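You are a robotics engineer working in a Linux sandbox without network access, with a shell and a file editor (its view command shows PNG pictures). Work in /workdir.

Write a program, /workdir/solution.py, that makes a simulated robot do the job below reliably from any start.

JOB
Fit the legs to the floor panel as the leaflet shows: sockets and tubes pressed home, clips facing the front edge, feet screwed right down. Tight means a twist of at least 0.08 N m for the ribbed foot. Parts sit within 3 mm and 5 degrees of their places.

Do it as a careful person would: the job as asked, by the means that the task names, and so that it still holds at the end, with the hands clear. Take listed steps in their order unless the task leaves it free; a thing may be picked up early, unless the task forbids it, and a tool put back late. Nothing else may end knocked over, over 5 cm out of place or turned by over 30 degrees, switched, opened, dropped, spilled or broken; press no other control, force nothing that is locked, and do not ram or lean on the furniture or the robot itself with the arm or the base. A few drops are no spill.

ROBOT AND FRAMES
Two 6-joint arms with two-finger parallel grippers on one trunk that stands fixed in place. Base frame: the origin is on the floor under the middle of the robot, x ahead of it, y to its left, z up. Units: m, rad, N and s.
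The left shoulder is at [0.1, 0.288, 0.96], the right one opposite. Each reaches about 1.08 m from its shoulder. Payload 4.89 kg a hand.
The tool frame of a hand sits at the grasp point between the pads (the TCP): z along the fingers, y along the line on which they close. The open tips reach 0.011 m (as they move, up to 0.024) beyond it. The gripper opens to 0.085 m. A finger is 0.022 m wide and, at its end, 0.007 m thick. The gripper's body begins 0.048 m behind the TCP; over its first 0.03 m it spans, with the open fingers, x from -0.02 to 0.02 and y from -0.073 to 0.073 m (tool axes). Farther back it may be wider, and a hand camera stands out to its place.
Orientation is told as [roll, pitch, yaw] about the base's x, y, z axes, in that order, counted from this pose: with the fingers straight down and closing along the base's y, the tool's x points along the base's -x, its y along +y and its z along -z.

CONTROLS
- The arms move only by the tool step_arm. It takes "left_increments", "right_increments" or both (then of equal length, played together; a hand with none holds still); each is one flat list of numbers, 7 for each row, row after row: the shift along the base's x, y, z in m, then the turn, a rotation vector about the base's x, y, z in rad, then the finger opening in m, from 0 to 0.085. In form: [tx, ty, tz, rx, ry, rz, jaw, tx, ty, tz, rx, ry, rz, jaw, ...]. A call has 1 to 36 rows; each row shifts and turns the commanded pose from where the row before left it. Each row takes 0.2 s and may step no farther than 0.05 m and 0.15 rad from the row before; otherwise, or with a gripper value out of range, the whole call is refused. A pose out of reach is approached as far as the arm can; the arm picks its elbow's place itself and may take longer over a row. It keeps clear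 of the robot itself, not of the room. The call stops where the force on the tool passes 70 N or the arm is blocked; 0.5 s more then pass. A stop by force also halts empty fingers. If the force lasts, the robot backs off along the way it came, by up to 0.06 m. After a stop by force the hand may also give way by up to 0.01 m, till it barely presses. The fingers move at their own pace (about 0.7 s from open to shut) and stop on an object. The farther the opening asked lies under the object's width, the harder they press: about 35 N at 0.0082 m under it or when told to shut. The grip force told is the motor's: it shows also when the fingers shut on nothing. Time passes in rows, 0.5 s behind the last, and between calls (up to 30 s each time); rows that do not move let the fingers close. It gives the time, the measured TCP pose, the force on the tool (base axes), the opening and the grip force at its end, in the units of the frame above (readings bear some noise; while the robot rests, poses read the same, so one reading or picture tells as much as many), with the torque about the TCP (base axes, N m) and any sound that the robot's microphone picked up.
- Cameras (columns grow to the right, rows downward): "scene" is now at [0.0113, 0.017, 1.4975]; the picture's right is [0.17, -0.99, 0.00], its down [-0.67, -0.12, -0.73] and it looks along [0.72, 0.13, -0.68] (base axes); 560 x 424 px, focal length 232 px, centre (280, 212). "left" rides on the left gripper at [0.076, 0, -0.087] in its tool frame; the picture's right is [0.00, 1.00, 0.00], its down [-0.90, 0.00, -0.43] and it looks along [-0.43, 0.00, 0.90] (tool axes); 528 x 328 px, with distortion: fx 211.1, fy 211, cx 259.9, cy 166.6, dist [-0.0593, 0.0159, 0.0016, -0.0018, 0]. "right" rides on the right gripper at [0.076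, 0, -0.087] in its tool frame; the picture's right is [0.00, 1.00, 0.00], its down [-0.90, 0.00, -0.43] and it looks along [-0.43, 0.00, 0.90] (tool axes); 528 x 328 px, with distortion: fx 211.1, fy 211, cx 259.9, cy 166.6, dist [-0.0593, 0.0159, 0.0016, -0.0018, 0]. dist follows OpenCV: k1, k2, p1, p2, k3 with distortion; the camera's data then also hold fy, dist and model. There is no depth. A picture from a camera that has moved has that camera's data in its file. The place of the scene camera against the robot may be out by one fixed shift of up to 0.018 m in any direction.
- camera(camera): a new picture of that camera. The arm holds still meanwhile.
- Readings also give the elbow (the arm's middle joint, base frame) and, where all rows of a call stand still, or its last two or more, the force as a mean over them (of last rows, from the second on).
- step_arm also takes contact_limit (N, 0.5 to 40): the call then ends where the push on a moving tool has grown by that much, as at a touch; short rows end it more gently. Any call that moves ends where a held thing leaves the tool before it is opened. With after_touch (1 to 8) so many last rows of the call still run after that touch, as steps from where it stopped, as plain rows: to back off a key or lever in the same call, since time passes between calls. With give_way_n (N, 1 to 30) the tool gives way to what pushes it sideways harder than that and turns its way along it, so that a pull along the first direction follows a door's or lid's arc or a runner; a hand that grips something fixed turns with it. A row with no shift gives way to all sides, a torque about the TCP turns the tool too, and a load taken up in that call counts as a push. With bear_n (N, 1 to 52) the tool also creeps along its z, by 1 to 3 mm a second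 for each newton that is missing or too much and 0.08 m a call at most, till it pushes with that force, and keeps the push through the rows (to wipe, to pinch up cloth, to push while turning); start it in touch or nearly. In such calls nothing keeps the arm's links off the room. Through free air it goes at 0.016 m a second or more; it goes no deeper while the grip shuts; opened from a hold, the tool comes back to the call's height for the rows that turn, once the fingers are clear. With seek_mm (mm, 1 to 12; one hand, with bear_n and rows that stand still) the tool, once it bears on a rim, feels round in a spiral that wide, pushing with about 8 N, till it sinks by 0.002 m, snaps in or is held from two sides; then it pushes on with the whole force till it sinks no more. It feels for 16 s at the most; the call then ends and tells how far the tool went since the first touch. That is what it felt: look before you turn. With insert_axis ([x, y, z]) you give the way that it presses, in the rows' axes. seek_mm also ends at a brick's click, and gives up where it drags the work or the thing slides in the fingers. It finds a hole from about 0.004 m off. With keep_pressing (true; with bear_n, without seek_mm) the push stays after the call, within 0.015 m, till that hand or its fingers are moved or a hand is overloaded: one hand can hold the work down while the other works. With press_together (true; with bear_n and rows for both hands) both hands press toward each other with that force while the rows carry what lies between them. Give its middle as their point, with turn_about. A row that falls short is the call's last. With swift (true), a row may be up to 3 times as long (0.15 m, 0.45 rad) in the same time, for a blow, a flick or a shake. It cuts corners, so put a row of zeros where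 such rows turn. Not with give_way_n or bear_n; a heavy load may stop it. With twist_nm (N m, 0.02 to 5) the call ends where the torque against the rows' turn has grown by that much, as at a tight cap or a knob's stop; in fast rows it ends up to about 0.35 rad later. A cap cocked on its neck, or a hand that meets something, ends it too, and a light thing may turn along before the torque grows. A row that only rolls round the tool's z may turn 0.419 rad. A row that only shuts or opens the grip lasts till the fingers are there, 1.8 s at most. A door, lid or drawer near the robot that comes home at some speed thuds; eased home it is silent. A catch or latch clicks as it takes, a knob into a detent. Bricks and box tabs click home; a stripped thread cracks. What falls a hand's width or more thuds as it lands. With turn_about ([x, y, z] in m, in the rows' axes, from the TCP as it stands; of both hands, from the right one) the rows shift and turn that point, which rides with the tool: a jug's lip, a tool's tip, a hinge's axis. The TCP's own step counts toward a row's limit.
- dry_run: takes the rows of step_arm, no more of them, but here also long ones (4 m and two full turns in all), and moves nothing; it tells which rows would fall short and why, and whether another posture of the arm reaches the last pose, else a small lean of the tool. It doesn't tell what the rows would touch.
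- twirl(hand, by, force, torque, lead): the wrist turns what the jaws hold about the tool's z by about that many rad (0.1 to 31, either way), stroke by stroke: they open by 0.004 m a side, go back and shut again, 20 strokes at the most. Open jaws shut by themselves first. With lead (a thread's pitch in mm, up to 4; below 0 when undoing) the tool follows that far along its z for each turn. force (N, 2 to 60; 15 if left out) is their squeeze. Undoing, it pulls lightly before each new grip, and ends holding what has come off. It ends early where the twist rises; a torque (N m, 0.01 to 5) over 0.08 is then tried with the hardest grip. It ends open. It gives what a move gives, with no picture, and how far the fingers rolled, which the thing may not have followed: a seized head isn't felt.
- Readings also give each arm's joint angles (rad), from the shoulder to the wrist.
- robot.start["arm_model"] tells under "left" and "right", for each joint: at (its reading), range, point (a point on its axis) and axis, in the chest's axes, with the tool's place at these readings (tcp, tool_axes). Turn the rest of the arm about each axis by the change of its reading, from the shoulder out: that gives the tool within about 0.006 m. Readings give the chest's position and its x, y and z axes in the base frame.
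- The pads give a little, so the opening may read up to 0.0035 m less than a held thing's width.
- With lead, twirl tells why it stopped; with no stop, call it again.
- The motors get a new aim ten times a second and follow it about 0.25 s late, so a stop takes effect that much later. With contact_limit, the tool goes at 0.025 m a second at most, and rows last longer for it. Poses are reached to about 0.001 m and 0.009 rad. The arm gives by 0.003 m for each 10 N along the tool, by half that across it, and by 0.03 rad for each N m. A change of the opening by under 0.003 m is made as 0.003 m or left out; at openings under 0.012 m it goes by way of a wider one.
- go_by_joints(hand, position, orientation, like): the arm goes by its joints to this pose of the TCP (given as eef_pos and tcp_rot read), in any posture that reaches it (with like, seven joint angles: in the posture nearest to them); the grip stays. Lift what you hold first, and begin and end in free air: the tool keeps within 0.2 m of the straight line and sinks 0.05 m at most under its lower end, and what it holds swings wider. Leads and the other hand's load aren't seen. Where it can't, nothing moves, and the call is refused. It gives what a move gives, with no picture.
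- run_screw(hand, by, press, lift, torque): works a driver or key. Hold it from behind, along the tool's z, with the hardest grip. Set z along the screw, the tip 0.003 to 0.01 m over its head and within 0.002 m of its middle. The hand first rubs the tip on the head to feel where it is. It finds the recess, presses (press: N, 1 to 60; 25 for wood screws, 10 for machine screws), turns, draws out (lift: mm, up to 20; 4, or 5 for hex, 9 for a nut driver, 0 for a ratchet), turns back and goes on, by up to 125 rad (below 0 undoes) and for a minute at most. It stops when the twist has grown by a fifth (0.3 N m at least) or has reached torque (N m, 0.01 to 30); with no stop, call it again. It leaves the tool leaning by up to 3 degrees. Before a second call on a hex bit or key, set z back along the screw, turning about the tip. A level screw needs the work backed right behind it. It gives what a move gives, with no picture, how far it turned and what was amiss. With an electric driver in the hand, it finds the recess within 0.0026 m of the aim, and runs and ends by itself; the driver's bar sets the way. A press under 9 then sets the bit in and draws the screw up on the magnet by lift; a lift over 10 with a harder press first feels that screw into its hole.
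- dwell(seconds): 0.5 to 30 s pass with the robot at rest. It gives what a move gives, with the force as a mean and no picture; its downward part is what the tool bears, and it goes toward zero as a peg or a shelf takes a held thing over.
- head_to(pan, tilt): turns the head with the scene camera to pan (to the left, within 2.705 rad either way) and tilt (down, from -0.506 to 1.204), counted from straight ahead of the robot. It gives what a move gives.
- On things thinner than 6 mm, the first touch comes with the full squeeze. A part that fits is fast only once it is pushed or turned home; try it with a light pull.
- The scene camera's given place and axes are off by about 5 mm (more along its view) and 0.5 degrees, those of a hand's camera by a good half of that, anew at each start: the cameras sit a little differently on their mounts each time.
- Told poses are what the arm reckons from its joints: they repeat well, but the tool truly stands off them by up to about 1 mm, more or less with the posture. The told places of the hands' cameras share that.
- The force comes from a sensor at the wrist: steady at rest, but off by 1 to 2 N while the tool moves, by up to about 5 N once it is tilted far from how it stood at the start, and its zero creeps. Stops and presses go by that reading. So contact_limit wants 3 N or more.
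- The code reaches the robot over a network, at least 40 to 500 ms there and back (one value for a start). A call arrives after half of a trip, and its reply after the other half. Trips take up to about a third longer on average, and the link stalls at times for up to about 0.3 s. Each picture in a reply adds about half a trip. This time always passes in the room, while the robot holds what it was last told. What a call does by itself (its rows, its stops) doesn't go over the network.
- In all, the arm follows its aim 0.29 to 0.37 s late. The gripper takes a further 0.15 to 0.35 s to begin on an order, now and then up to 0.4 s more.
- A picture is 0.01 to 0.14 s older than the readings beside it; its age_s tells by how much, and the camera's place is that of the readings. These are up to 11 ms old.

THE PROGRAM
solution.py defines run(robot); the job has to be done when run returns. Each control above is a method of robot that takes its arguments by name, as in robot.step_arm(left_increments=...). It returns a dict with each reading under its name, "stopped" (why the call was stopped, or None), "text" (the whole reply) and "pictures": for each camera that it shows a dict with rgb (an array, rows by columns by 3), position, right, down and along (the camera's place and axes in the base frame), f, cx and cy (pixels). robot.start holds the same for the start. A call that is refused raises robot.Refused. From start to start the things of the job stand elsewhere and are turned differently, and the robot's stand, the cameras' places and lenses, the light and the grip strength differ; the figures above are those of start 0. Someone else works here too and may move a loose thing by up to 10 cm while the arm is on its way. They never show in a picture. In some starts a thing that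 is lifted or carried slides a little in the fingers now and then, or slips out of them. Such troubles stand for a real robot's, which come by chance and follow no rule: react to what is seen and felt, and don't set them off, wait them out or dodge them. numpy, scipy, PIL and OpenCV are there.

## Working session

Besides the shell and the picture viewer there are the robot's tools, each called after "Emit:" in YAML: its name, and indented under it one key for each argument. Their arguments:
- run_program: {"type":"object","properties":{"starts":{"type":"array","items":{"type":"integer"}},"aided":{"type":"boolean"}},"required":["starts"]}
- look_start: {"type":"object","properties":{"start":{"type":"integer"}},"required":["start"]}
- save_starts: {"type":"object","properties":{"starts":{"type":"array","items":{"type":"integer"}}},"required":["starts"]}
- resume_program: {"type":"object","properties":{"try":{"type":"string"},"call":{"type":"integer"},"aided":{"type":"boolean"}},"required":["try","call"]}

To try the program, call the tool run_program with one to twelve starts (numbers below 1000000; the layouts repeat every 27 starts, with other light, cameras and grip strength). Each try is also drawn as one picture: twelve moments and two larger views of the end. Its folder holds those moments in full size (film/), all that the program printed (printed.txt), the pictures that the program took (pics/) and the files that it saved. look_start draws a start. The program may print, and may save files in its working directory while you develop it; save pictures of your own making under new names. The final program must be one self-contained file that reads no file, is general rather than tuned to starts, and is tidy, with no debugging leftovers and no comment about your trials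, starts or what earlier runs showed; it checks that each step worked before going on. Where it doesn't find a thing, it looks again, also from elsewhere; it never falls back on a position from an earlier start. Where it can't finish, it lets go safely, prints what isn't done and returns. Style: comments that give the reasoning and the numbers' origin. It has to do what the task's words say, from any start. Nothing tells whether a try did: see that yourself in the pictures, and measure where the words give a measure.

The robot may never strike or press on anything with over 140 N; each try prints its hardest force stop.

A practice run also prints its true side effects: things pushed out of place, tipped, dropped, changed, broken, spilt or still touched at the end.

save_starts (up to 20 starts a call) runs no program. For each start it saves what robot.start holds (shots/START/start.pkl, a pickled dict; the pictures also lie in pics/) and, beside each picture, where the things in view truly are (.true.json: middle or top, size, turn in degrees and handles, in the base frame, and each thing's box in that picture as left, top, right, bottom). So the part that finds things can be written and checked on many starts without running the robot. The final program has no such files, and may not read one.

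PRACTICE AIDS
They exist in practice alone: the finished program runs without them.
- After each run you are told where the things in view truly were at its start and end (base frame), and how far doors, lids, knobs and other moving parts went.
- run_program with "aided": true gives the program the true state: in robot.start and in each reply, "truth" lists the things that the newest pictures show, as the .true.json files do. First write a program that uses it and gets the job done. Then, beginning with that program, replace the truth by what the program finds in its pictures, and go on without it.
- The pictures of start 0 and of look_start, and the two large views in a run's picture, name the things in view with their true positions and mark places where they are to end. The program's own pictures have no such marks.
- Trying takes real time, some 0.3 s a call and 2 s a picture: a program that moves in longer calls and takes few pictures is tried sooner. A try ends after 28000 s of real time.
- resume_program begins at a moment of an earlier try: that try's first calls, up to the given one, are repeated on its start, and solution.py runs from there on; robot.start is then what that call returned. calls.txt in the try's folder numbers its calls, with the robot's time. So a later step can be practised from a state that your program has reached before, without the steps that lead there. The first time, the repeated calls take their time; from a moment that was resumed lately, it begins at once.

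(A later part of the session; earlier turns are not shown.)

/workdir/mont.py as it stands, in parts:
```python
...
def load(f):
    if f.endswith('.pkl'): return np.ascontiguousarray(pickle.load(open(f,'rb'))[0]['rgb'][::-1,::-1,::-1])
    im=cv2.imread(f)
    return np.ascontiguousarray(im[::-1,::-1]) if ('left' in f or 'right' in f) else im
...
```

```bash
cd /workdir && ls && cat geo.py && cat mont.py && cat aided1.py
```

```text
aided1.py
body.py
geo.py
lib0.py
mont.py
pics
runs
shots
solution.py
start0
truths.py
import numpy as np, cv2, pickle
def KD(p): return np.array([[p['f'],0,p['cx']],[0,p.get('fy',p['f']),p['cy']],[0,0,1.]]), np.array(p.get('dist',np.zeros(5)),float)
def axes(p): return np.array([p['right'],p['down'],p['along']],float)
def proj(p,X):
    X=np.asarray(X,float); c=(X-p['position'])@axes(p).T
    x=c[...,0]/c[...,2]; y=c[...,1]/c[...,2]; K,d=KD(p); r2=x*x+y*y
    g=1+d[0]*r2+d[1]*r2*r2+d[4]*r2**3
    xd=x*g+2*d[2]*x*y+d[3]*(r2+2*x*x); yd=y*g+d[2]*(r2+2*y*y)+2*d[3]*x*y
    return np.stack([K[0,0]*xd+K[0,2],K[1,1]*yd+K[1,2]],-1)
def ortho(p,x0,x1,y0,y1,z,res):
    xs=np.arange(x1,x0,-res); ys=np.arange(y1,y0,-res)
    X,Y=np.meshgrid(xs,ys,indexing='ij'); uv=proj(p,np.stack([X,Y,X*0+z],-1)).astype(np.float32)
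    return cv2.remap(p['rgb'],uv[...,0],uv[...,1],cv2.INTER_CUBIC),xs,ys
def L(f): return pickle.load(open(f,'rb'))[0]
def grid(im,xs,ys,step=.01):
    im=im.copy()
    for v in np.arange(np.ceil(xs[-1]/step),np.floor(xs[0]/step)+1)*step:
        i=int(round((xs[0]-v)/(xs[0]-xs[1]))); im[min(i,len(xs)-1),::3]=(0,255,0); cv2.putText(im,'%.2f'%v,(0,i),0,.4,(255,255,0),1)
    for v in np.arange(np.ceil(ys[-1]/step),np.floor(ys[0]/step)+1)*step:
        j=int(round((ys[0]-v)/(ys[0]-ys[1]))); im[::3,min(j,len(ys)-1)]=(0,255,0); cv2.putText(im,'%.2f'%v,(j,12),0,.4,(255,255,0),1)
    return im
def ray(p,uv):
    K,d=KD(p); n=cv2.undistortPoints(np.array(uv,float).reshape(-1,1,2),K,d).reshape(-1,2)
    v=np.c_[n,np.ones(len(n))]@axes(p); return v/np.linalg.norm(v,axis=1,keepdims=True)
def back(p,uv,z):
    v=ray(p,uv); return p['position']+v*((z-p['position'][2])/v[:,2])[:,None]
def tri(ps,uvs):
    A=np.zeros((3,3));b=np.zeros(3)
    for p,uv in zip(ps,uvs):
        v=ray(p,uv)[0]; M=np.eye(3)-np.outer(v,v); A+=M; b+=M@p['position']
    return np.linalg.solve(A,b)
def side(p,c,z0,z1,half=.04,res=.0002):
    "vertical plane through c facing the camera; horizontal coordinate to the viewer's left"
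    d=np.array(c[:2])-p['position'][:2]; d/=np.linalg.norm(d); e=np.array([-d[1],d[0]])
    zs=np.arange(z1,z0,-res); ss=np.arange(half,-half,-res); Z,S=np.meshgrid(zs,ss,indexing='ij')
    uv=proj(p,np.stack([c[0]+S*e[0],c[1]+S*e[1],Z],-1)).astype(np.float32)
    im=cv2.remap(p['rgb'],uv[...,0],uv[...,1],cv2.INTER_CUBIC); im=(255*(im/255.)**.65).astype(np.uint8)
    return grid(im,zs,ss)
import sys,pickle,numpy as np,cv2
def load(f):
    if f.endswith('.pkl'): return np.ascontiguousarray(pickle.load(open(f,'rb'))[0]['rgb'][::-1,::-1,::-1])
    im=cv2.imread(f)
    return np.ascontiguousarray(im[::-1,::-1]) if ('left' in f or 'right' in f) else im
if __name__=='__main__':
    sc=float(sys.argv[1]); cols=int(sys.argv[2]); ims=[]
    import os
    crop=[int(x) for x in os.environ.get('CROP','0,9999,0,9999').split(',')]
    gam=float(os.environ.get('GAM',1))
    for f in sys.argv[3:]:
        i=cv2.resize(load(f)[crop[2]:crop[3],crop[0]:crop[1]],None,fx=sc,fy=sc,interpolation=cv2.INTER_CUBIC)
        i=(255*(i/255.)**gam).astype(np.uint8)
        cv2.putText(i,f.split('/')[-1][:-4],(4,16),0,.55,(0,255,255),1); ims.append(i)
    h=max(i.shape[0] for i in ims); w=max(i.shape[1] for i in ims)
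    rows=(len(ims)+cols-1)//cols; M=np.zeros((rows*h,cols*w,3),np.uint8)
    for k,i in enumerate(ims): M[k//cols*h:k//cols*h+i.shape[0],k%cols*w:k%cols*w+i.shape[1]]=i
    cv2.imwrite('/tmp/m.png',M)
import numpy as np, cv2, pickle, time
from scipy.spatial.transform import Rotation as Rot
R0=np.diag([-1.,1,-1])
def rpy2R(r): return Rot.from_euler('xyz',r).as_matrix()@R0
class Arm:
    n=0; T=[]
    def __init__(s,robot,h):
        s.r=robot; s.h=h; s.L=robot.start; s.jaw=.085; s.heard=[]
    @property
    def pos(s): return np.array(s.L[s.h+'_eef_pos'])
    @property
    def rot(s): return rpy2R(s.L[s.h+'_tcp_rot'])
    @property
    def F(s): return np.array(s.L[s.h+'_force'])
    @property
    def M(s): return np.array(s.L[s.h+'_moment'])
    @property
    def op(s): return s.L[s.h+'_opening']
    def note(s,r):
        s.L=r
        if r.get('heard'): s.heard.append(r['heard']); print('      heard',r['heard'],r['clock'])
        if r['stopped'] and 'as much as was asked' not in r['stopped']: print('      STOP',r['stopped'][:150])
    def call(s,rows,**k):
        for i in range(0,len(rows),36):
            s.note(s.r.step_arm(**{s.h+'_increments':[float(x) for r in rows[i:i+36] for x in r]},**k))
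            if s.L['stopped']: break
        s.jaw=rows[-1][6]; return s.L['stopped']
    def move(s,p,yaw=None,jaw=None,step=.04,**k):
        d=np.array(p)-s.pos; jaw=s.jaw if jaw is None else jaw
        w=np.zeros(3)
        if yaw is not None:
            r=s.L[s.h+'_tcp_rot']; w=Rot.from_matrix(rpy2R([0,0,r[2]])@s.rot.T).as_rotvec()+[0,0,yaw-r[2]]
        n=int(max(1,np.ceil(np.linalg.norm(d)/step),np.ceil(np.linalg.norm(w)/.145)))
        return s.call([list(d/n)+list(w/n)+[jaw]]*n,**k)
    def grip(s,j): s.call([[0]*6+[j]])
    def still(s,n,**k): return s.call([[0]*6+[s.jaw]]*n,**k)
    def pic(s,tag,cam=None):
        cam=cam or s.h
        r=s.r.camera(camera=cam); p=r['pictures'][cam]; Arm.n+=1
        pickle.dump((p,dict(truth=r['truth'],hand=s.h,L={k:v for k,v in s.L.items() if k not in('pictures','truth')})),open('p%03d_%s.pkl'%(Arm.n,tag),'wb'))
        Arm.T=r['truth']; return r['truth']
    def log(s,tag): print('  ',tag,s.L['clock'],s.pos,s.L[s.h+'_tcp_rot'],'F',s.F,'o',s.op,s.L[s.h+'_grasp_force'])
def near(T,name,p):
    c=[t for t in T if name in t['name']]
    return min(c,key=lambda t:np.linalg.norm(np.array(t['centre'][:len(p)])-p)) if c else None
def origin(t):
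    c=np.array(t['centre'],float)
    if 'clip' in t['name']:
        a=np.radians(t['yaw']+90); c[:2]+=.007*np.array([np.cos(a),np.sin(a)])
    return c
SPEC={'socket':(.7935,.062,.0409,.90),'tube':(.85,.052,.032,.96),'clip':(.7855,.062,.0416,.96),'foot':(.806,.074,.054,.975)}
def fetch(a,kind,guess,to):
    zg,jaw,w,zc=SPEC[kind]
    a.move([*a.pos[:2],max(a.pos[2],.94)]); a.move([*guess,.94],0,jaw)
    t=near(a.pic(kind+'_far'),kind,guess); c=origin(t)
    if np.linalg.norm(c[:2]-guess)>.004 or t['tilt']>3: print('  ODD',t)
    if t['tilt']>10: return False
    yaw=(np.radians(t['yaw']+90)+np.pi)%(2*np.pi)-np.pi if kind=='clip' else 0
    yaw0=yaw
    if abs(yaw)>2.6: yaw-=np.sign(yaw)*np.pi
    a.move([*c[:2],.94],yaw); a.move([*c[:2],zg+.04],yaw)
    t=near(a.pic(kind+'_near'),kind,c[:2]); c2=origin(t)
    if np.linalg.norm(c2-c)>.002: print('  MOVED',c,t); return fetch(a,kind,c2[:2],to)
    a.move([*c[:2],zg],yaw,contact_limit=6); a.grip(0); a.log('grip')
    t=near(a.pic(kind+'_grip'),kind,c[:2]); r0=origin(t)-a.pos
    if abs(a.op-w)>.003: print('  MISSED',t); a.grip(jaw); return False
    a.move([*c[:2],zc]); a.move([*to,zc],yaw-yaw0)
    T=a.pic(kind+'_held'); t=near(T,kind,a.pos+r0); r1=origin(t)-a.pos
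    if abs(a.op-w)>.003:
        print('  LOST',a.op,[(t['centre'],t['yaw'],t['tilt']) for t in a.pic('lost','scene') if kind in t['name']]); a.grip(jaw); return False
    if np.linalg.norm(r1-r0)>.0015 or t['tilt']>1: print('  SLID',r0,r1,t['tilt'],t['yaw'])
    a.off=r1; return True
def run(robot):
    A={h:Arm(robot,h) for h in('left','right')}
    T=robot.start['truth']; y0=max(t['centre'][1] for t in T if 'socket' in t['name'])-.357
    park={'left':[.62,y0+.36,1.03],'right':[.62,y0-.40,1.03]}
    for h in A: A[h].move(park[h],0)
    A['left'].pic('scene','scene')
    def use(h):
        o=A['left' if h=='right' else 'right']
        if np.linalg.norm(o.pos-park[o.h])>.02: o.move([*o.pos[:2],max(1.0,o.pos[2])]); o.move(park[o.h],0)
        return A[h]
    S=(('left',1),('right',-1))
    for h,sg in S:
        a=use(h); a.move([.82,y0+sg*.31,1.0],0); a.pic('survey')
        for yaw in(0,2.1,-2.1): a.move([.82,y0,.99],yaw); a.pic('calhi')
        for yaw in(-2.1,0,2.1): a.move([.75,y0+sg*.135,max(.82,a.pos[2]-.2)],yaw); a.pic('callo')
        a.move([.75,y0+sg*.135,.9],0)
    def hole(x,sg):
        p=near(Arm.T,'panel',[.8,y0]); return np.array([x,y0+sg*.135])+(np.array(p['centre'][:2])-[.82,y0] if p else 0)
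    done=set()
    for kind in SPEC:
        for h,sg in (S[::-1] if kind in('socket','clip') else S):
            a=use(h)
            for k,x in enumerate((.89,.75)):
                if kind=='clip' and k==0: continue
                if kind!='socket' and (('socket' if kind=='tube' else 'tube'),h,k) not in done: continue
                g={'socket':(.727,(.262,.357)[k]),'tube':(.915,(.24,.305)[k]),'clip':(.92,.378),'foot':(.82,(.262,.357)[k])}[kind]
                print(kind,h,k)
                if not fetch(a,kind,np.array([g[0],y0+sg*g[1]]),[x,y0+sg*.135]): continue
                H=hole(x,sg); P=H-a.off[:2]; a.heard=[]
                home={'socket':.7775,'tube':.8265,'clip':.81,'foot':.897}[kind]-a.off[2]
                yaw=round(a.L[h+'_tcp_rot'][2]/np.pi)*np.pi; yaw=np.clip(yaw,-3.1,3.1) if abs(yaw)<1 else a.L[h+'_tcp_rot'][2]
                a.move([*P,home+{'socket':.017,'tube':.028,'clip':.089,'foot':.012}[kind]],yaw); a.move([*P,a.pos[2]],yaw)
                a.move([*P,max(home-.006,.8385 if kind=='clip' else 0)],contact_limit=4); a.log('touch %.4f'%home)
                if kind=='socket':
                    a.still(5,bear_n=28); a.log('press'); a.grip(.06)
                elif kind=='tube':
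                    a.grip(.05); a.move([*H,.912],0); a.grip(.022); a.move([*H,.89],contact_limit=4); a.log('touch'); a.still(5,bear_n=24); a.log('press')
                elif kind=='clip': a.grip(.06)
                else:
                    if h=='left':
                        for i in range(6):
                            a.note(robot.twirl(hand=h,by=28 if i==0 else 6,force=10 if k else 20,torque=.25,lead=4)); a.jaw=.066
                            print('   twirl',a.L['stopped'],a.L['fingers rolled'],a.L['strokes']); a.log('tw')
                            if a.L['stopped']: break
                        a.grip(.07)
                    else:
                        for i in range(7):
                            a.grip(.066); dy=2.6-a.L[h+'_tcp_rot'][2]; n=int(abs(dy)/.4)+1
                            a.call([[0,0,0,0,0,dy/n,.066]]*n); a.move([*H,a.pos[2]+(.002 if i else 0)],2.6); a.grip(0)
                            a.call([[0,0,-.005,0,0,0,0]])
                            st=a.call([[0,0,-.004*.2/2/np.pi,0,0,-.2,0]]*26,twist_nm=.25); a.log('stroke %s'%a.M)
                            if st: break
                        a.grip(.07)
                a.move([*H,.94 if kind!='foot' else .97]); a.move(a.pos,0,.07)
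                T=a.pic(kind+'_done'); print('   ->',[(t['name'],t['centre'],t['yaw'],t['tilt']) for t in T if np.linalg.norm(np.array(t['centre'][:2])-H)<.02])
                done.add((kind,h,k))
    for h,sg in S:
        a=use(h); a.move([*a.pos[:2],.98]); a.move([.68,y0+sg*.135,.98],0); a.move([.68,y0+sg*.135,.88],0); a.pic('final'); a.move([.68,y0+sg*.135,1.0])
    print('done',len(done))
```

```bash
cd /workdir && ls runs/017_start2 | head -100; ls shots/0 shots/0/pics; cat shots/0/pics/000_scene.true.json | head -c 5000
```

```text
calls.txt
film
film.png
p001_scene.pkl
p002_survey.pkl
p003_calhi.pkl
p004_calhi.pkl
p005_calhi.pkl
p006_callo.pkl
p007_callo.pkl
p008_callo.pkl
p009_survey.pkl
p010_calhi.pkl
p011_calhi.pkl
p012_calhi.pkl
p013_callo.pkl
p014_callo.pkl
p015_callo.pkl
p016_socket_far.pkl
p017_socket_near.pkl
p018_socket_grip.pkl
p019_socket_held.pkl
p020_socket_done.pkl
p021_socket_far.pkl
p022_socket_near.pkl
p023_socket_grip.pkl
p024_socket_held.pkl
p025_socket_done.pkl
p026_socket_far.pkl
p027_socket_near.pkl
p028_socket_grip.pkl
p029_socket_held.pkl
p030_socket_done.pkl
p031_socket_far.pkl
p032_socket_near.pkl
p033_socket_grip.pkl
p034_socket_held.pkl
p035_socket_done.pkl
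p036_tube_far.pkl
p037_tube_near.pkl
p038_tube_grip.pkl
p039_tube_held.pkl
p040_tube_done.pkl
p041_tube_far.pkl
p042_tube_near.pkl
p043_tube_grip.pkl
p044_tube_held.pkl
p045_tube_done.pkl
p046_tube_far.pkl
p047_tube_near.pkl
p048_tube_grip.pkl
p049_tube_far.pkl
p050_tube_near.pkl
p051_tube_grip.pkl
p052_tube_held.pkl
p053_tube_done.pkl
p054_clip_far.pkl
p055_clip_near.pkl
p056_clip_grip.pkl
p057_clip_held.pkl
p058_clip_done.pkl
p059_clip_far.pkl
p060_clip_near.pkl
p061_clip_grip.pkl
p062_clip_held.pkl
p063_clip_done.pkl
p064_foot_far.pkl
p065_foot_near.pkl
p066_foot_grip.pkl
p067_foot_held.pkl
p068_foot_done.pkl
p069_foot_far.pkl
p070_foot_near.pkl
p071_foot_grip.pkl
p072_foot_held.pkl
p073_foot_done.pkl
p074_foot_far.pkl
p075_foot_near.pkl
p076_foot_grip.pkl
p077_foot_held.pkl
p078_foot_done.pkl
p079_final.pkl
p080_final.pkl
pics
printed.txt
solution.py
shots/0:
pics
start.pkl

shots/0/pics:
000_left.json
000_left.png
000_left.true.json
000_right.json
000_right.png
000_right.true.json
000_scene.json
000_scene.png
000_scene.true.json
{"time_s": 0.0, "things": [{"name": "plinth clip", "centre": [0.913, 0.548, 0.766], "size": [0.044, 0.056, 0.028], "yaw": -90.0, "tilt": 0, "foot_top_z": [0.752, 0.78], "box": [200, 182, 212, 191]}, {"name": "plinth clip", "centre": [0.907, -0.221, 0.766], "size": [0.044, 0.056, 0.028], "yaw": -70.0, "tilt": 0, "foot_top_z": [0.752, 0.78], "box": [353, 200, 366, 210]}, {"name": "leg socket", "centre": [0.727, 0.432, 0.771], "size": [0.058, 0.058, 0.037], "yaw": -90.0, "tilt": 0, "foot_top_z": [0.753, 0.79], "box": [208, 205, 221, 217]}, {"name": "leg tube", "centre": [0.915, 0.41, 0.804], "size": [0.032, 0.032, 0.105], "yaw": -90.0, "tilt": 0, "foot_top_z": [0.752, 0.857], "box": [227, 171, 236, 192]}, {"name": "ribbed foot", "centre": [0.82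, 0.432, 0.778], "size": [0.054, 0.054, 0.048], "yaw": -90.0, "tilt": 0, "foot_top_z": [0.754, 0.802], "box": [215, 190, 227, 200]}, {"name": "leg socket", "centre": [0.727, 0.527, 0.771], "size": [0.058, 0.058, 0.037], "yaw": -90.0, "tilt": 0, "foot_top_z": [0.753, 0.79], "box": [189, 203, 202, 214]}, {"name": "leg tube", "centre": [0.915, 0.475, 0.804], "size": [0.032, 0.032, 0.105], "yaw": -90.0, "tilt": 0, "foot_top_z": [0.752, 0.857], "box": [214, 170, 224, 190]}, {"name": "ribbed foot", "centre": [0.82, 0.527, 0.778], "size": [0.054, 0.054, 0.048], "yaw": -90.0, "tilt": 0, "foot_top_z": [0.754, 0.802], "box": [196, 188, 208, 198]}, {"name": "leg socket", "centre": [0.727, -0.092, 0.771], "size": [0.058, 0.058, 0.037], "yaw": -90.0, "tilt": 0, "foot_top_z": [0.753, 0.79], "box": [324, 220, 338, 233]}, {"name": "leg tube", "centre": [0.915, -0.07, 0.804], "size": [0.032, 0.032, 0.105], "yaw": -90.0, "tilt": 0, "foot_top_z": [0.752, 0.857]}, {"name": "ribbed foot", "centre": [0.82, -0.092, 0.778], "size": [0.054, 0.054, 0.048], "yaw": -90.0, "tilt": 0, "foot_top_z": [0.754, 0.802], "box": [326, 204, 338, 214]}, {"name": "leg socket", "centre": [0.727, -0.187, 0.771], "size": [0.058, 0.058, 0.037], "yaw": -90.0, "tilt": 0, "foot_top_z": [0.753, 0.79], "box": [346, 223, 360, 236]}, {"name": "leg tube", "centre": [0.915, -0.135, 0.804], "size": [0.032, 0.032, 0.105], "yaw": -90.0, "tilt": 0, "foot_top_z": [0.752, 0.857]}, {"name": "ribbed foot", "centre": [0.82, -0.187, 0.778], "size": [0.054, 0.054, 0.048], "yaw": -90.0, "tilt": 0, "foot_top_z": [0.754, 0.802], "box": [347, 206, 360, 217]}, {"name": "unit floor panel", "centre": [0.82, 0.17, 0.761], "size": [0.364, 0.23, 0.018], "yaw": -90.0, "tilt": 0, "foot_top_z": [0.752, 0.77], "box": [230, 187, 315, 231]}, {"name":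 "leg kit board", "centre": [0.815, 0.17, 0.758], "size": [0.84, 0.29, 0.036], "yaw": -90.0, "tilt": 0, "foot_top_z": [0.74, 0.776], "box": [177, 182, 369, 246]}]}
```

View /workdir/start0/pics/000_scene.png

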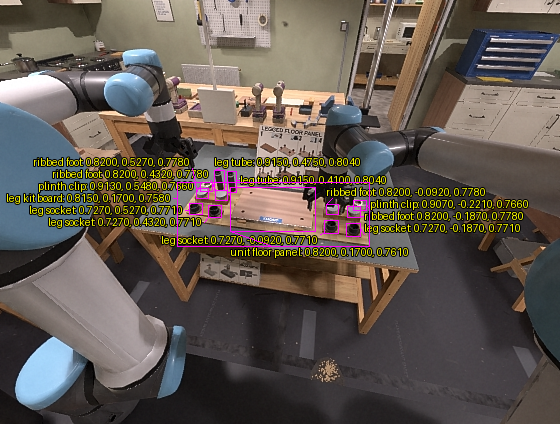

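```bash
cd /workdir && cat runs/017_start2/printed.txt | head -150; python3 -c "
import pickle
s=pickle.load(open('shots/0/start.pkl','rb'))
print(s.keys()); import pprint; pprint.pprint(s['arm_model'])
"
```

```text
socket right 0
   grip 70.5 [ 0.7269 -0.0917  0.7943] [0.002, 0.002, 0.002] F [0.1 0.4 0.4] o 0.0406 31.9
   touch 0.7997 78.0 [0.8658 0.0168 0.8684] [0.004, -0.014, 0.0] F [ 0.6  0.6 -0.3] o 0.0406 32.5
   press 79.8 [0.8656 0.0178 0.8386] [0.004, -0.014, 0.0] F [ 0.1  0.8 -0.1] o 0.0406 31.5
   -> []
socket right 1
   grip 94.4 [ 0.7271 -0.1867  0.7933] [0.0, 0.003, -0.007] F [ 0.9  0.4 -0.1] o 0.0406 32.4
  SLID [-1.00e-04 -3.00e-04 -2.13e-02] [ 5.00e-04 -1.00e-04 -2.27e-02] 0 -89.0
   touch 0.8002 102.5 [0.7494 0.0348 0.8007] [0.0, 0.002, 0.002] F [ 0.8 -0.5  1.5] o 0.0406 31.8
      heard snap 104.3
   press 104.3 [0.7503 0.0348 0.7966] [0.0, -0.007, 0.0] F [-1.1 -2.  22.2] o 0.0406 32.2
   -> [('leg socket', [0.75, 0.035, 0.778], -89.0, 0)]
socket left 0
   grip 124.5 [0.7272 0.4316 0.7935] [0.004, -0.007, 0.004] F [-0.3  0.3  0.4] o 0.0406 31.7
   touch 0.7991 132.7 [0.8907 0.3047 0.801 ] [0.002, -0.002, -0.002] F [-1.  -0.1  2.5] o 0.0406 31.4
      heard snap 134.5
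   press 134.5 [0.8912 0.3049 0.7967] [0.002, -0.005, -0.002] F [-6.2  0.7 22.4] o 0.0406 32.0
   -> [('leg socket', [0.89, 0.305, 0.778], -90.0, 0)]
socket left 1
   grip 150.7 [0.7271 0.5269 0.7935] [0.0, 0.002, 0.0] F [-0.4  0.6  0.8] o 0.0406 31.3
   touch 0.7995 158.8 [0.75   0.3052 0.801 ] [0.002, -0.002, 0.0] F [0.1 0.2 1.7] o 0.0406 32.0
      heard snap 160.6
   press 160.6 [0.7504 0.305  0.7968] [0.002, -0.008, 0.0] F [-3.4  0.8 22.4] o 0.0406 31.7
   -> [('leg socket', [0.75, 0.305, 0.778], -90.0, 0)]
tube left 0
   grip 176.3 [0.9153 0.41   0.85  ] [0.0, 0.003, 0.0] F [-0.5  0.3  0.8] o 0.032 32.0
   touch 0.8722 184.0 [0.8896 0.3051 0.8732] [-0.002, -0.005, 0.0] F [-0.1  0.3  1.6] o 0.032 31.6
   touch 189.5 [0.89   0.3051 0.9045] [0.005, 0.004, 0.0] F [0.  0.3 1.7] o 0.0221 0.4
      heard snap 191.3
   press 191.3 [0.8907 0.3049 0.903 ] [0.005, -0.002, 0.0] F [-5.3  0.9 23.6] o 0.0227 2.7
   -> [('leg socket', [0.89, 0.305, 0.778], -90.0, 0), ('leg tube', [0.89, 0.305, 0.827], -90.0, 0)]
tube left 1
   grip 203.8 [0.9151 0.4746 0.8498] [-0.002, -0.005, 0.0] F [-0.3  0.   0.4] o 0.032 31.7
   touch 0.8715 212.0 [0.7508 0.3051 0.8732] [-0.002, 0.0, 0.0] F [-0.4  0.3  2. ] o 0.032 31.9
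   touch 217.5 [0.7506 0.305  0.9045] [-0.002, 0.0, 0.0] F [-0.3  0.   1.6] o 0.0221 0.0
      heard snap 219.3
   press 219.3 [0.751  0.305  0.9029] [-0.004, -0.007, 0.0] F [-2.4 -0.3 24.1] o 0.0224 1.9
   -> [('leg socket', [0.75, 0.305, 0.778], -90.0, 0), ('leg tube', [0.75, 0.305, 0.827], -90.0, 0)]
tube right 0
   grip 237.1 [ 0.9067 -0.0736  0.8841] [0.007, -0.019, 0.002] F [0.5 1.1 8.2] o 0.0 21.9
  MISSED {'name': 'leg tube', 'centre': [0.915, -0.079, 0.806], 'size': [0.032, 0.032, 0.105], 'yaw': -90.0, 'tilt': 10, 'foot_top_z': [0.752, 0.861]}
tube right 1
   grip 249.2 [ 0.9158 -0.1349  0.8502] [0.003, 0.003, 0.002] F [1.2 0.4 0.5] o 0.032 31.8
   touch 0.8722 257.6 [0.7516 0.0353 0.8736] [0.0, -0.002, -0.005] F [0.4 0.2 1.4] o 0.032 32.1
   touch 263.1 [0.7501 0.035  0.9044] [0.0, -0.001, 0.003] F [0.7 0.1 1.1] o 0.0221 0.1
      heard snap 264.9
   press 264.9 [0.7501 0.0351 0.9028] [0.0, -0.005, 0.004] F [-2.9 -1.8 23.5] o 0.0224 1.6
   -> [('leg socket', [0.75, 0.035, 0.778], -89.0, 0), ('leg tube', [0.75, 0.035, 0.827], -90.0, 0)]
clip right 1
  ODD {'name': 'plinth clip', 'centre': [0.914, -0.194, 0.766], 'size': [0.044, 0.056, 0.028], 'yaw': 84.0, 'tilt': 0, 'foot_top_z': [0.752, 0.78]}
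   grip 279.1 [ 0.9068 -0.1938  0.7858] [0.003, 0.002, -0.106] F [ 1.1  0.2 -1. ] o 0.0416 31.6
   touch 0.8298 290.4 [0.7547 0.0266 0.9127] [-0.007, 0.005, -2.655] F [1.  0.2 1.2] o 0.0416 31.8
   -> [('leg socket', [0.75, 0.035, 0.778], -89.0, 0), ('leg tube', [0.75, 0.035, 0.827], -90.0, 0)]
clip left 1
  ODD {'name': 'plinth clip', 'centre': [0.896, 0.57, 0.766], 'size': [0.044, 0.056, 0.028], 'yaw': -46.0, 'tilt': 0, 'foot_top_z': [0.752, 0.78]}
   grip 313.2 [0.9018 0.5749 0.7859] [0.0, 0.002, 0.771] F [-0.3  0.7  2.8] o 0.0416 31.3
   touch 0.8296 324.1 [0.751  0.3041 0.839 ] [-0.001, 0.002, 0.002] F [-0.5  1.8  1.4] o 0.0416 32.0
   -> [('plinth clip', [0.744, 0.305, 0.81], -91.0, 0), ('leg socket', [0.75, 0.305, 0.778], -90.0, 0), ('leg tube', [0.75, 0.305, 0.827], -90.0, 0)]
foot left 0
   grip 338.9 [0.8202 0.4314 0.8065] [0.0, -0.002, 0.0] F [-0.6  0.4  0.5] o 0.0541 31.8
      heard pop 346.5
   touch 0.9251 346.5 [0.8903 0.3048 0.9259] [-0.003, 0.0, 0.002] F [-0.4  0.8  1.2] o 0.0541 31.3
      STOP it has come off its thread and is still held
   twirl it has come off its thread and is still held 5.76 3
   tw 364.6 [0.89   0.3048 0.9239] [-0.002, -0.002, -2.616] F [-1.   0.1  2.4] o 0.0541 30.8
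      heard snap 366.3
   -> [('leg socket', [0.89, 0.305, 0.778], -90.0, 0), ('leg tube', [0.89, 0.304, 0.827], 160.0, 0), ('ribbed foot', [0.89, 0.304, 0.895], -60.0, 0)]
foot left 1
   grip 384.8 [0.8198 0.5271 0.806 ] [0.0, 0.004, -0.001] F [-0.6  0.4  0.4] o 0.0541 31.4
      heard pop 392.8
   touch 0.9252 392.8 [0.7496 0.3042 0.9253] [0.006, 0.002, -0.002] F [-0.5 -0.1  1.6] o 0.0541 32.1
      STOP it has come off its thread and is still held
   twirl it has come off its thread and is still held 17.314 7
   tw 455.2 [0.7498 0.3046 0.917 ] [0.019, 0.0, -1.616] F [-0.8  0.8  0.6] o 0.0541 31.8
      heard snap 456.8
   -> [('plinth clip', [0.743, 0.305, 0.81], -92.0, 0), ('leg socket', [0.75, 0.305, 0.778], -90.0, 0), ('leg tube', [0.749, 0.305, 0.827], 172.0, 0), ('ribbed foot', [0.749, 0.305, 0.887], -2.0, 0)]
foot right 1
   grip 475.1 [ 0.8201 -0.187   0.8055] [-0.002, 0.003, -0.002] F [ 0.9 -0.1 -0.7] o 0.0541 32.3
   touch 0.9248 483.0 [0.7495 0.0349 0.9245] [-0.003, 0.002, -0.002] F [ 0.6 -0.2  0. ] o 0.0541 31.5
   stroke [-0.09  0.25  0.02] 497.1 [0.7502 0.035  0.9215] [-0.002, 0.0, -2.601] F [-0.3 -0.4  7.9] o 0.0531 31.8
   stroke [-0.11  0.33  0.  ] 512.8 [0.7503 0.0352 0.9162] [-0.005, -0.002, -2.602] F [-0.5 -1.1  7.4] o 0.0538 32.0
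   stroke [-0.07  0.26 -0.01] 528.5 [0.7501 0.0347 0.9104] [-0.002, 0.004, -2.604] F [ 0.1 -0.7  9.6] o 0.0538 31.5
   stroke [0.03 0.15 0.02] 544.4 [0.7503 0.0352 0.905 ] [-0.002, 0.004, -2.594] F [-0.9 -1.8  8.9] o 0.0531 31.6
      heard pop 560.0
   stroke [-0.12  0.12  0.04] 560.0 [0.7499 0.0343 0.9001] [0.005, 0.004, -2.593] F [ 1.9 -0.1  8.6] o 0.0528 31.9
      heard snap 561.8
      STOP stopped in row 3 (right hand): the torque grew by the amount asked; the commanded pose is now the measured one
   stroke [ 0.03  0.11 -0.15] 570.6 [0.7501 0.035  0.8959] [0.002, 0.002, 2.381] F [ 1.1  0.3 -0.4] o 0.0528 30.2
   -> [('leg socket', [0.75, 0.035, 0.778], -90.0, 0), ('leg tube', [0.75, 0.035, 0.827], -149.0, 0), ('ribbed foot', [0.75, 0.035, 0.881], -142.0, 0)]
done 12
dict_keys(['stopped', 'text', 'clock', 'left_eef_pos', 'left_tcp_rot', 'left_force', 'left_moment', 'left_opening', 'left_grasp_force', 'left_joint angles', 'left_elbow', 'right_eef_pos', 'right_tcp_rot', 'right_force', 'right_moment', 'right_opening', 'right_grasp_force', 'right_joint angles', 'right_elbow', 'chest position', 'chest axes', 'head pan, tilt', 'pictures', 'arm_model'])
{'left': {'at': [-0.29182, 0.04206, 0.0, 1.64166, 1.68389, 1.57062, -0.29182],
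          'axis': [[0.0, 0.0, -1.0],
                   [-0.2877, 0.9577, 0.0],
                   [0.0, 0.0, 0.0],
                   [-0.2877, 0.9577, 0.0],
                   [0.2877, -0.9577, 0.0],
                   [0.9577, 0.2877, 0.0],
                   [-0.0001, 0.0002, 1.0]],
          'point': [[0.06, 0.42, 0.0],
                    [0.0997, 0.2878, 0.0],
                    [0.0997, 0.2878, 0.0],
                    [0.0792, 0.4184, 0.4246],
                    [0.4522, 0.5305, 0.3804],
                    [0.4887, 0.4089, 0.3804],
                    [0.5845, 0.4376, 0.2804]],
          'range': [[-2.96706, 2.96706],
                    [-1.65806, 1.95477],
                    [0.0, 0.0],
                    [0.03491, 2.86234],
                    [-1.15192, 4.76475],
                    [-2.96706, 2.96706],
                    [-3.05433, 3.05433]],
          'slides': [False, False, False, False, False, False, False],
          'tcp': [0.5845, 0.4376, 0.1384],
          'tool_axes': [[-1.0, 0.0, -0.0001],
                        [0.0, 1.0, -0.0002],
                        [0.0001, -0.0002, -1.0]]},
 'right': {'at': [0.43616, 0.3255, 0.0, 1.52193, 1.84761, 1.57115, 0.43581],
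           'axis': [[0.0, 0.0, 1.0],
                    [-0.4224, 0.9064, 0.0],
                    [0.0, 0.0, 0.0],
                    [-0.4224, 0.9064, 0.0],
                    [0.4224, -0.9064, 0.0],
                    [-0.9064, -0.4224, -0.0003],
                    [0.0004, -0.0001, -1.0]],
           'point': [[0.06, -0.42, 0.0],
                     [0.0017, -0.2949, 0.0],
                     [0.0017, -0.2949, 0.0],
                     [0.1802, -0.3563, 0.4027],
                     [0.522, -0.197, 0.2957],
                     [0.4684, -0.0819, 0.2957],
                     [0.5591, -0.0396, 0.1957]],
           'range': [[-2.96706, 2.96706],
                     [-1.65806, 1.95477],
                     [0.0, 0.0],
                     [0.03491, 2.86234],
                     [-1.15192, 4.76475],
                     [-2.96706, 2.96706],
                     [-3.05433, 3.05433]],
           'slides': [False, False, False, False, False, False, False],
           'tcp': [0.5591, -0.0396, 0.0537],
           'tool_axes': [[-1.0, -0.0004, -0.0004],
                         [-0.0004, 1.0, -0.0001],
                         [0.0004, -0.0001, -1.0]]}}
```

```bash
cd /workdir && R=runs/017_start2; python3 mont.py 1.2 3 $R/p002_survey.pkl $R/p003_calhi.pkl $R/p004_calhi.pkl $R/p007_callo.pkl $R/p009_survey.pkl $R/p026_socket_far.pkl $R/p027_socket_near.pkl $R/p028_socket_grip.pkl $R/p029_socket_held.pkl
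```

```text
(no output)
```

View /tmp/m.png

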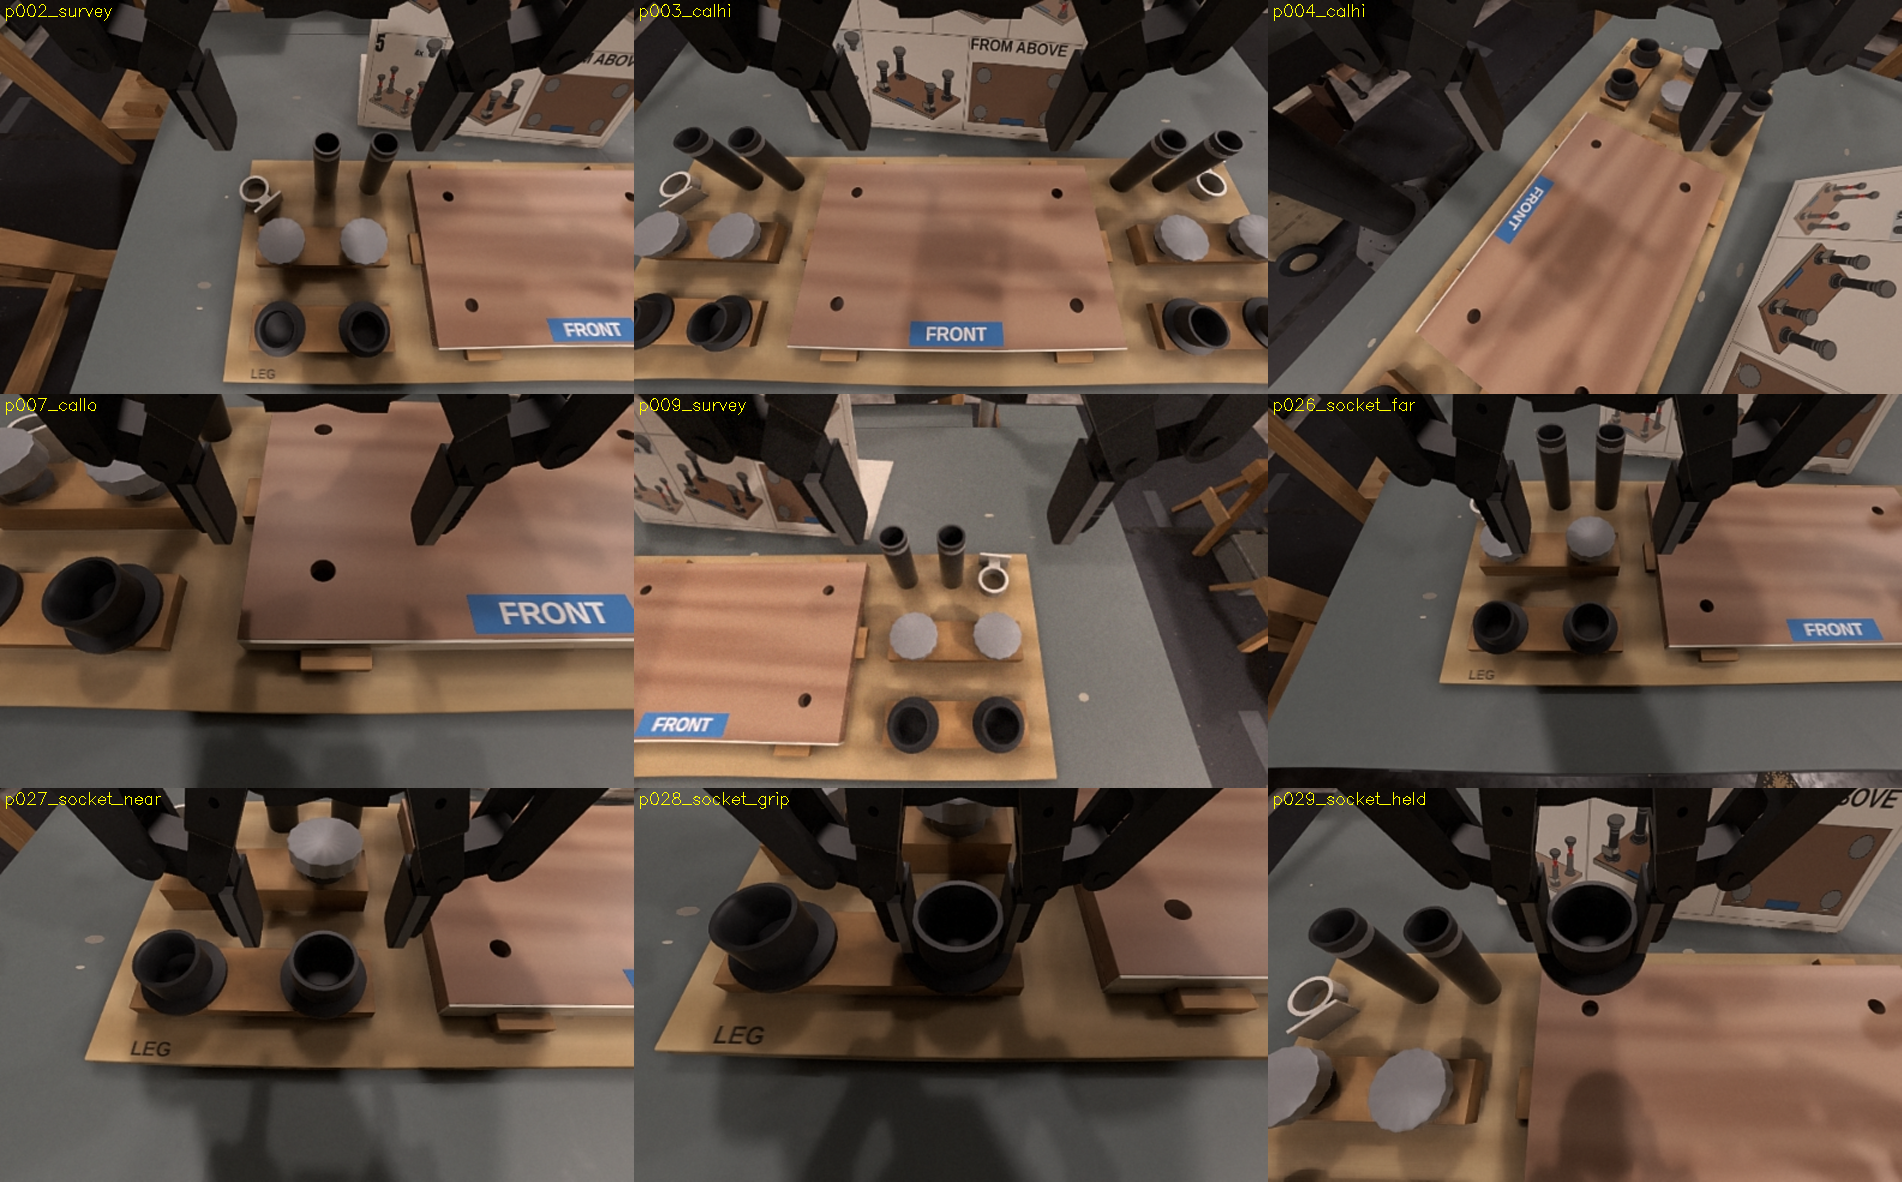

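```bash
cd /workdir && R=runs/017_start2; python3 mont.py 1.0 4 $R/p040_tube_done.pkl $R/p041_tube_far.pkl $R/p042_tube_near.pkl $R/p044_tube_held.pkl $R/p059_clip_far.pkl $R/p060_clip_near.pkl $R/p062_clip_held.pkl $R/p063_clip_done.pkl $R/p070_foot_near.pkl $R/p072_foot_held.pkl $R/p073_foot_done.pkl $R/p079_final.pkl
```

```text
(no output)
```

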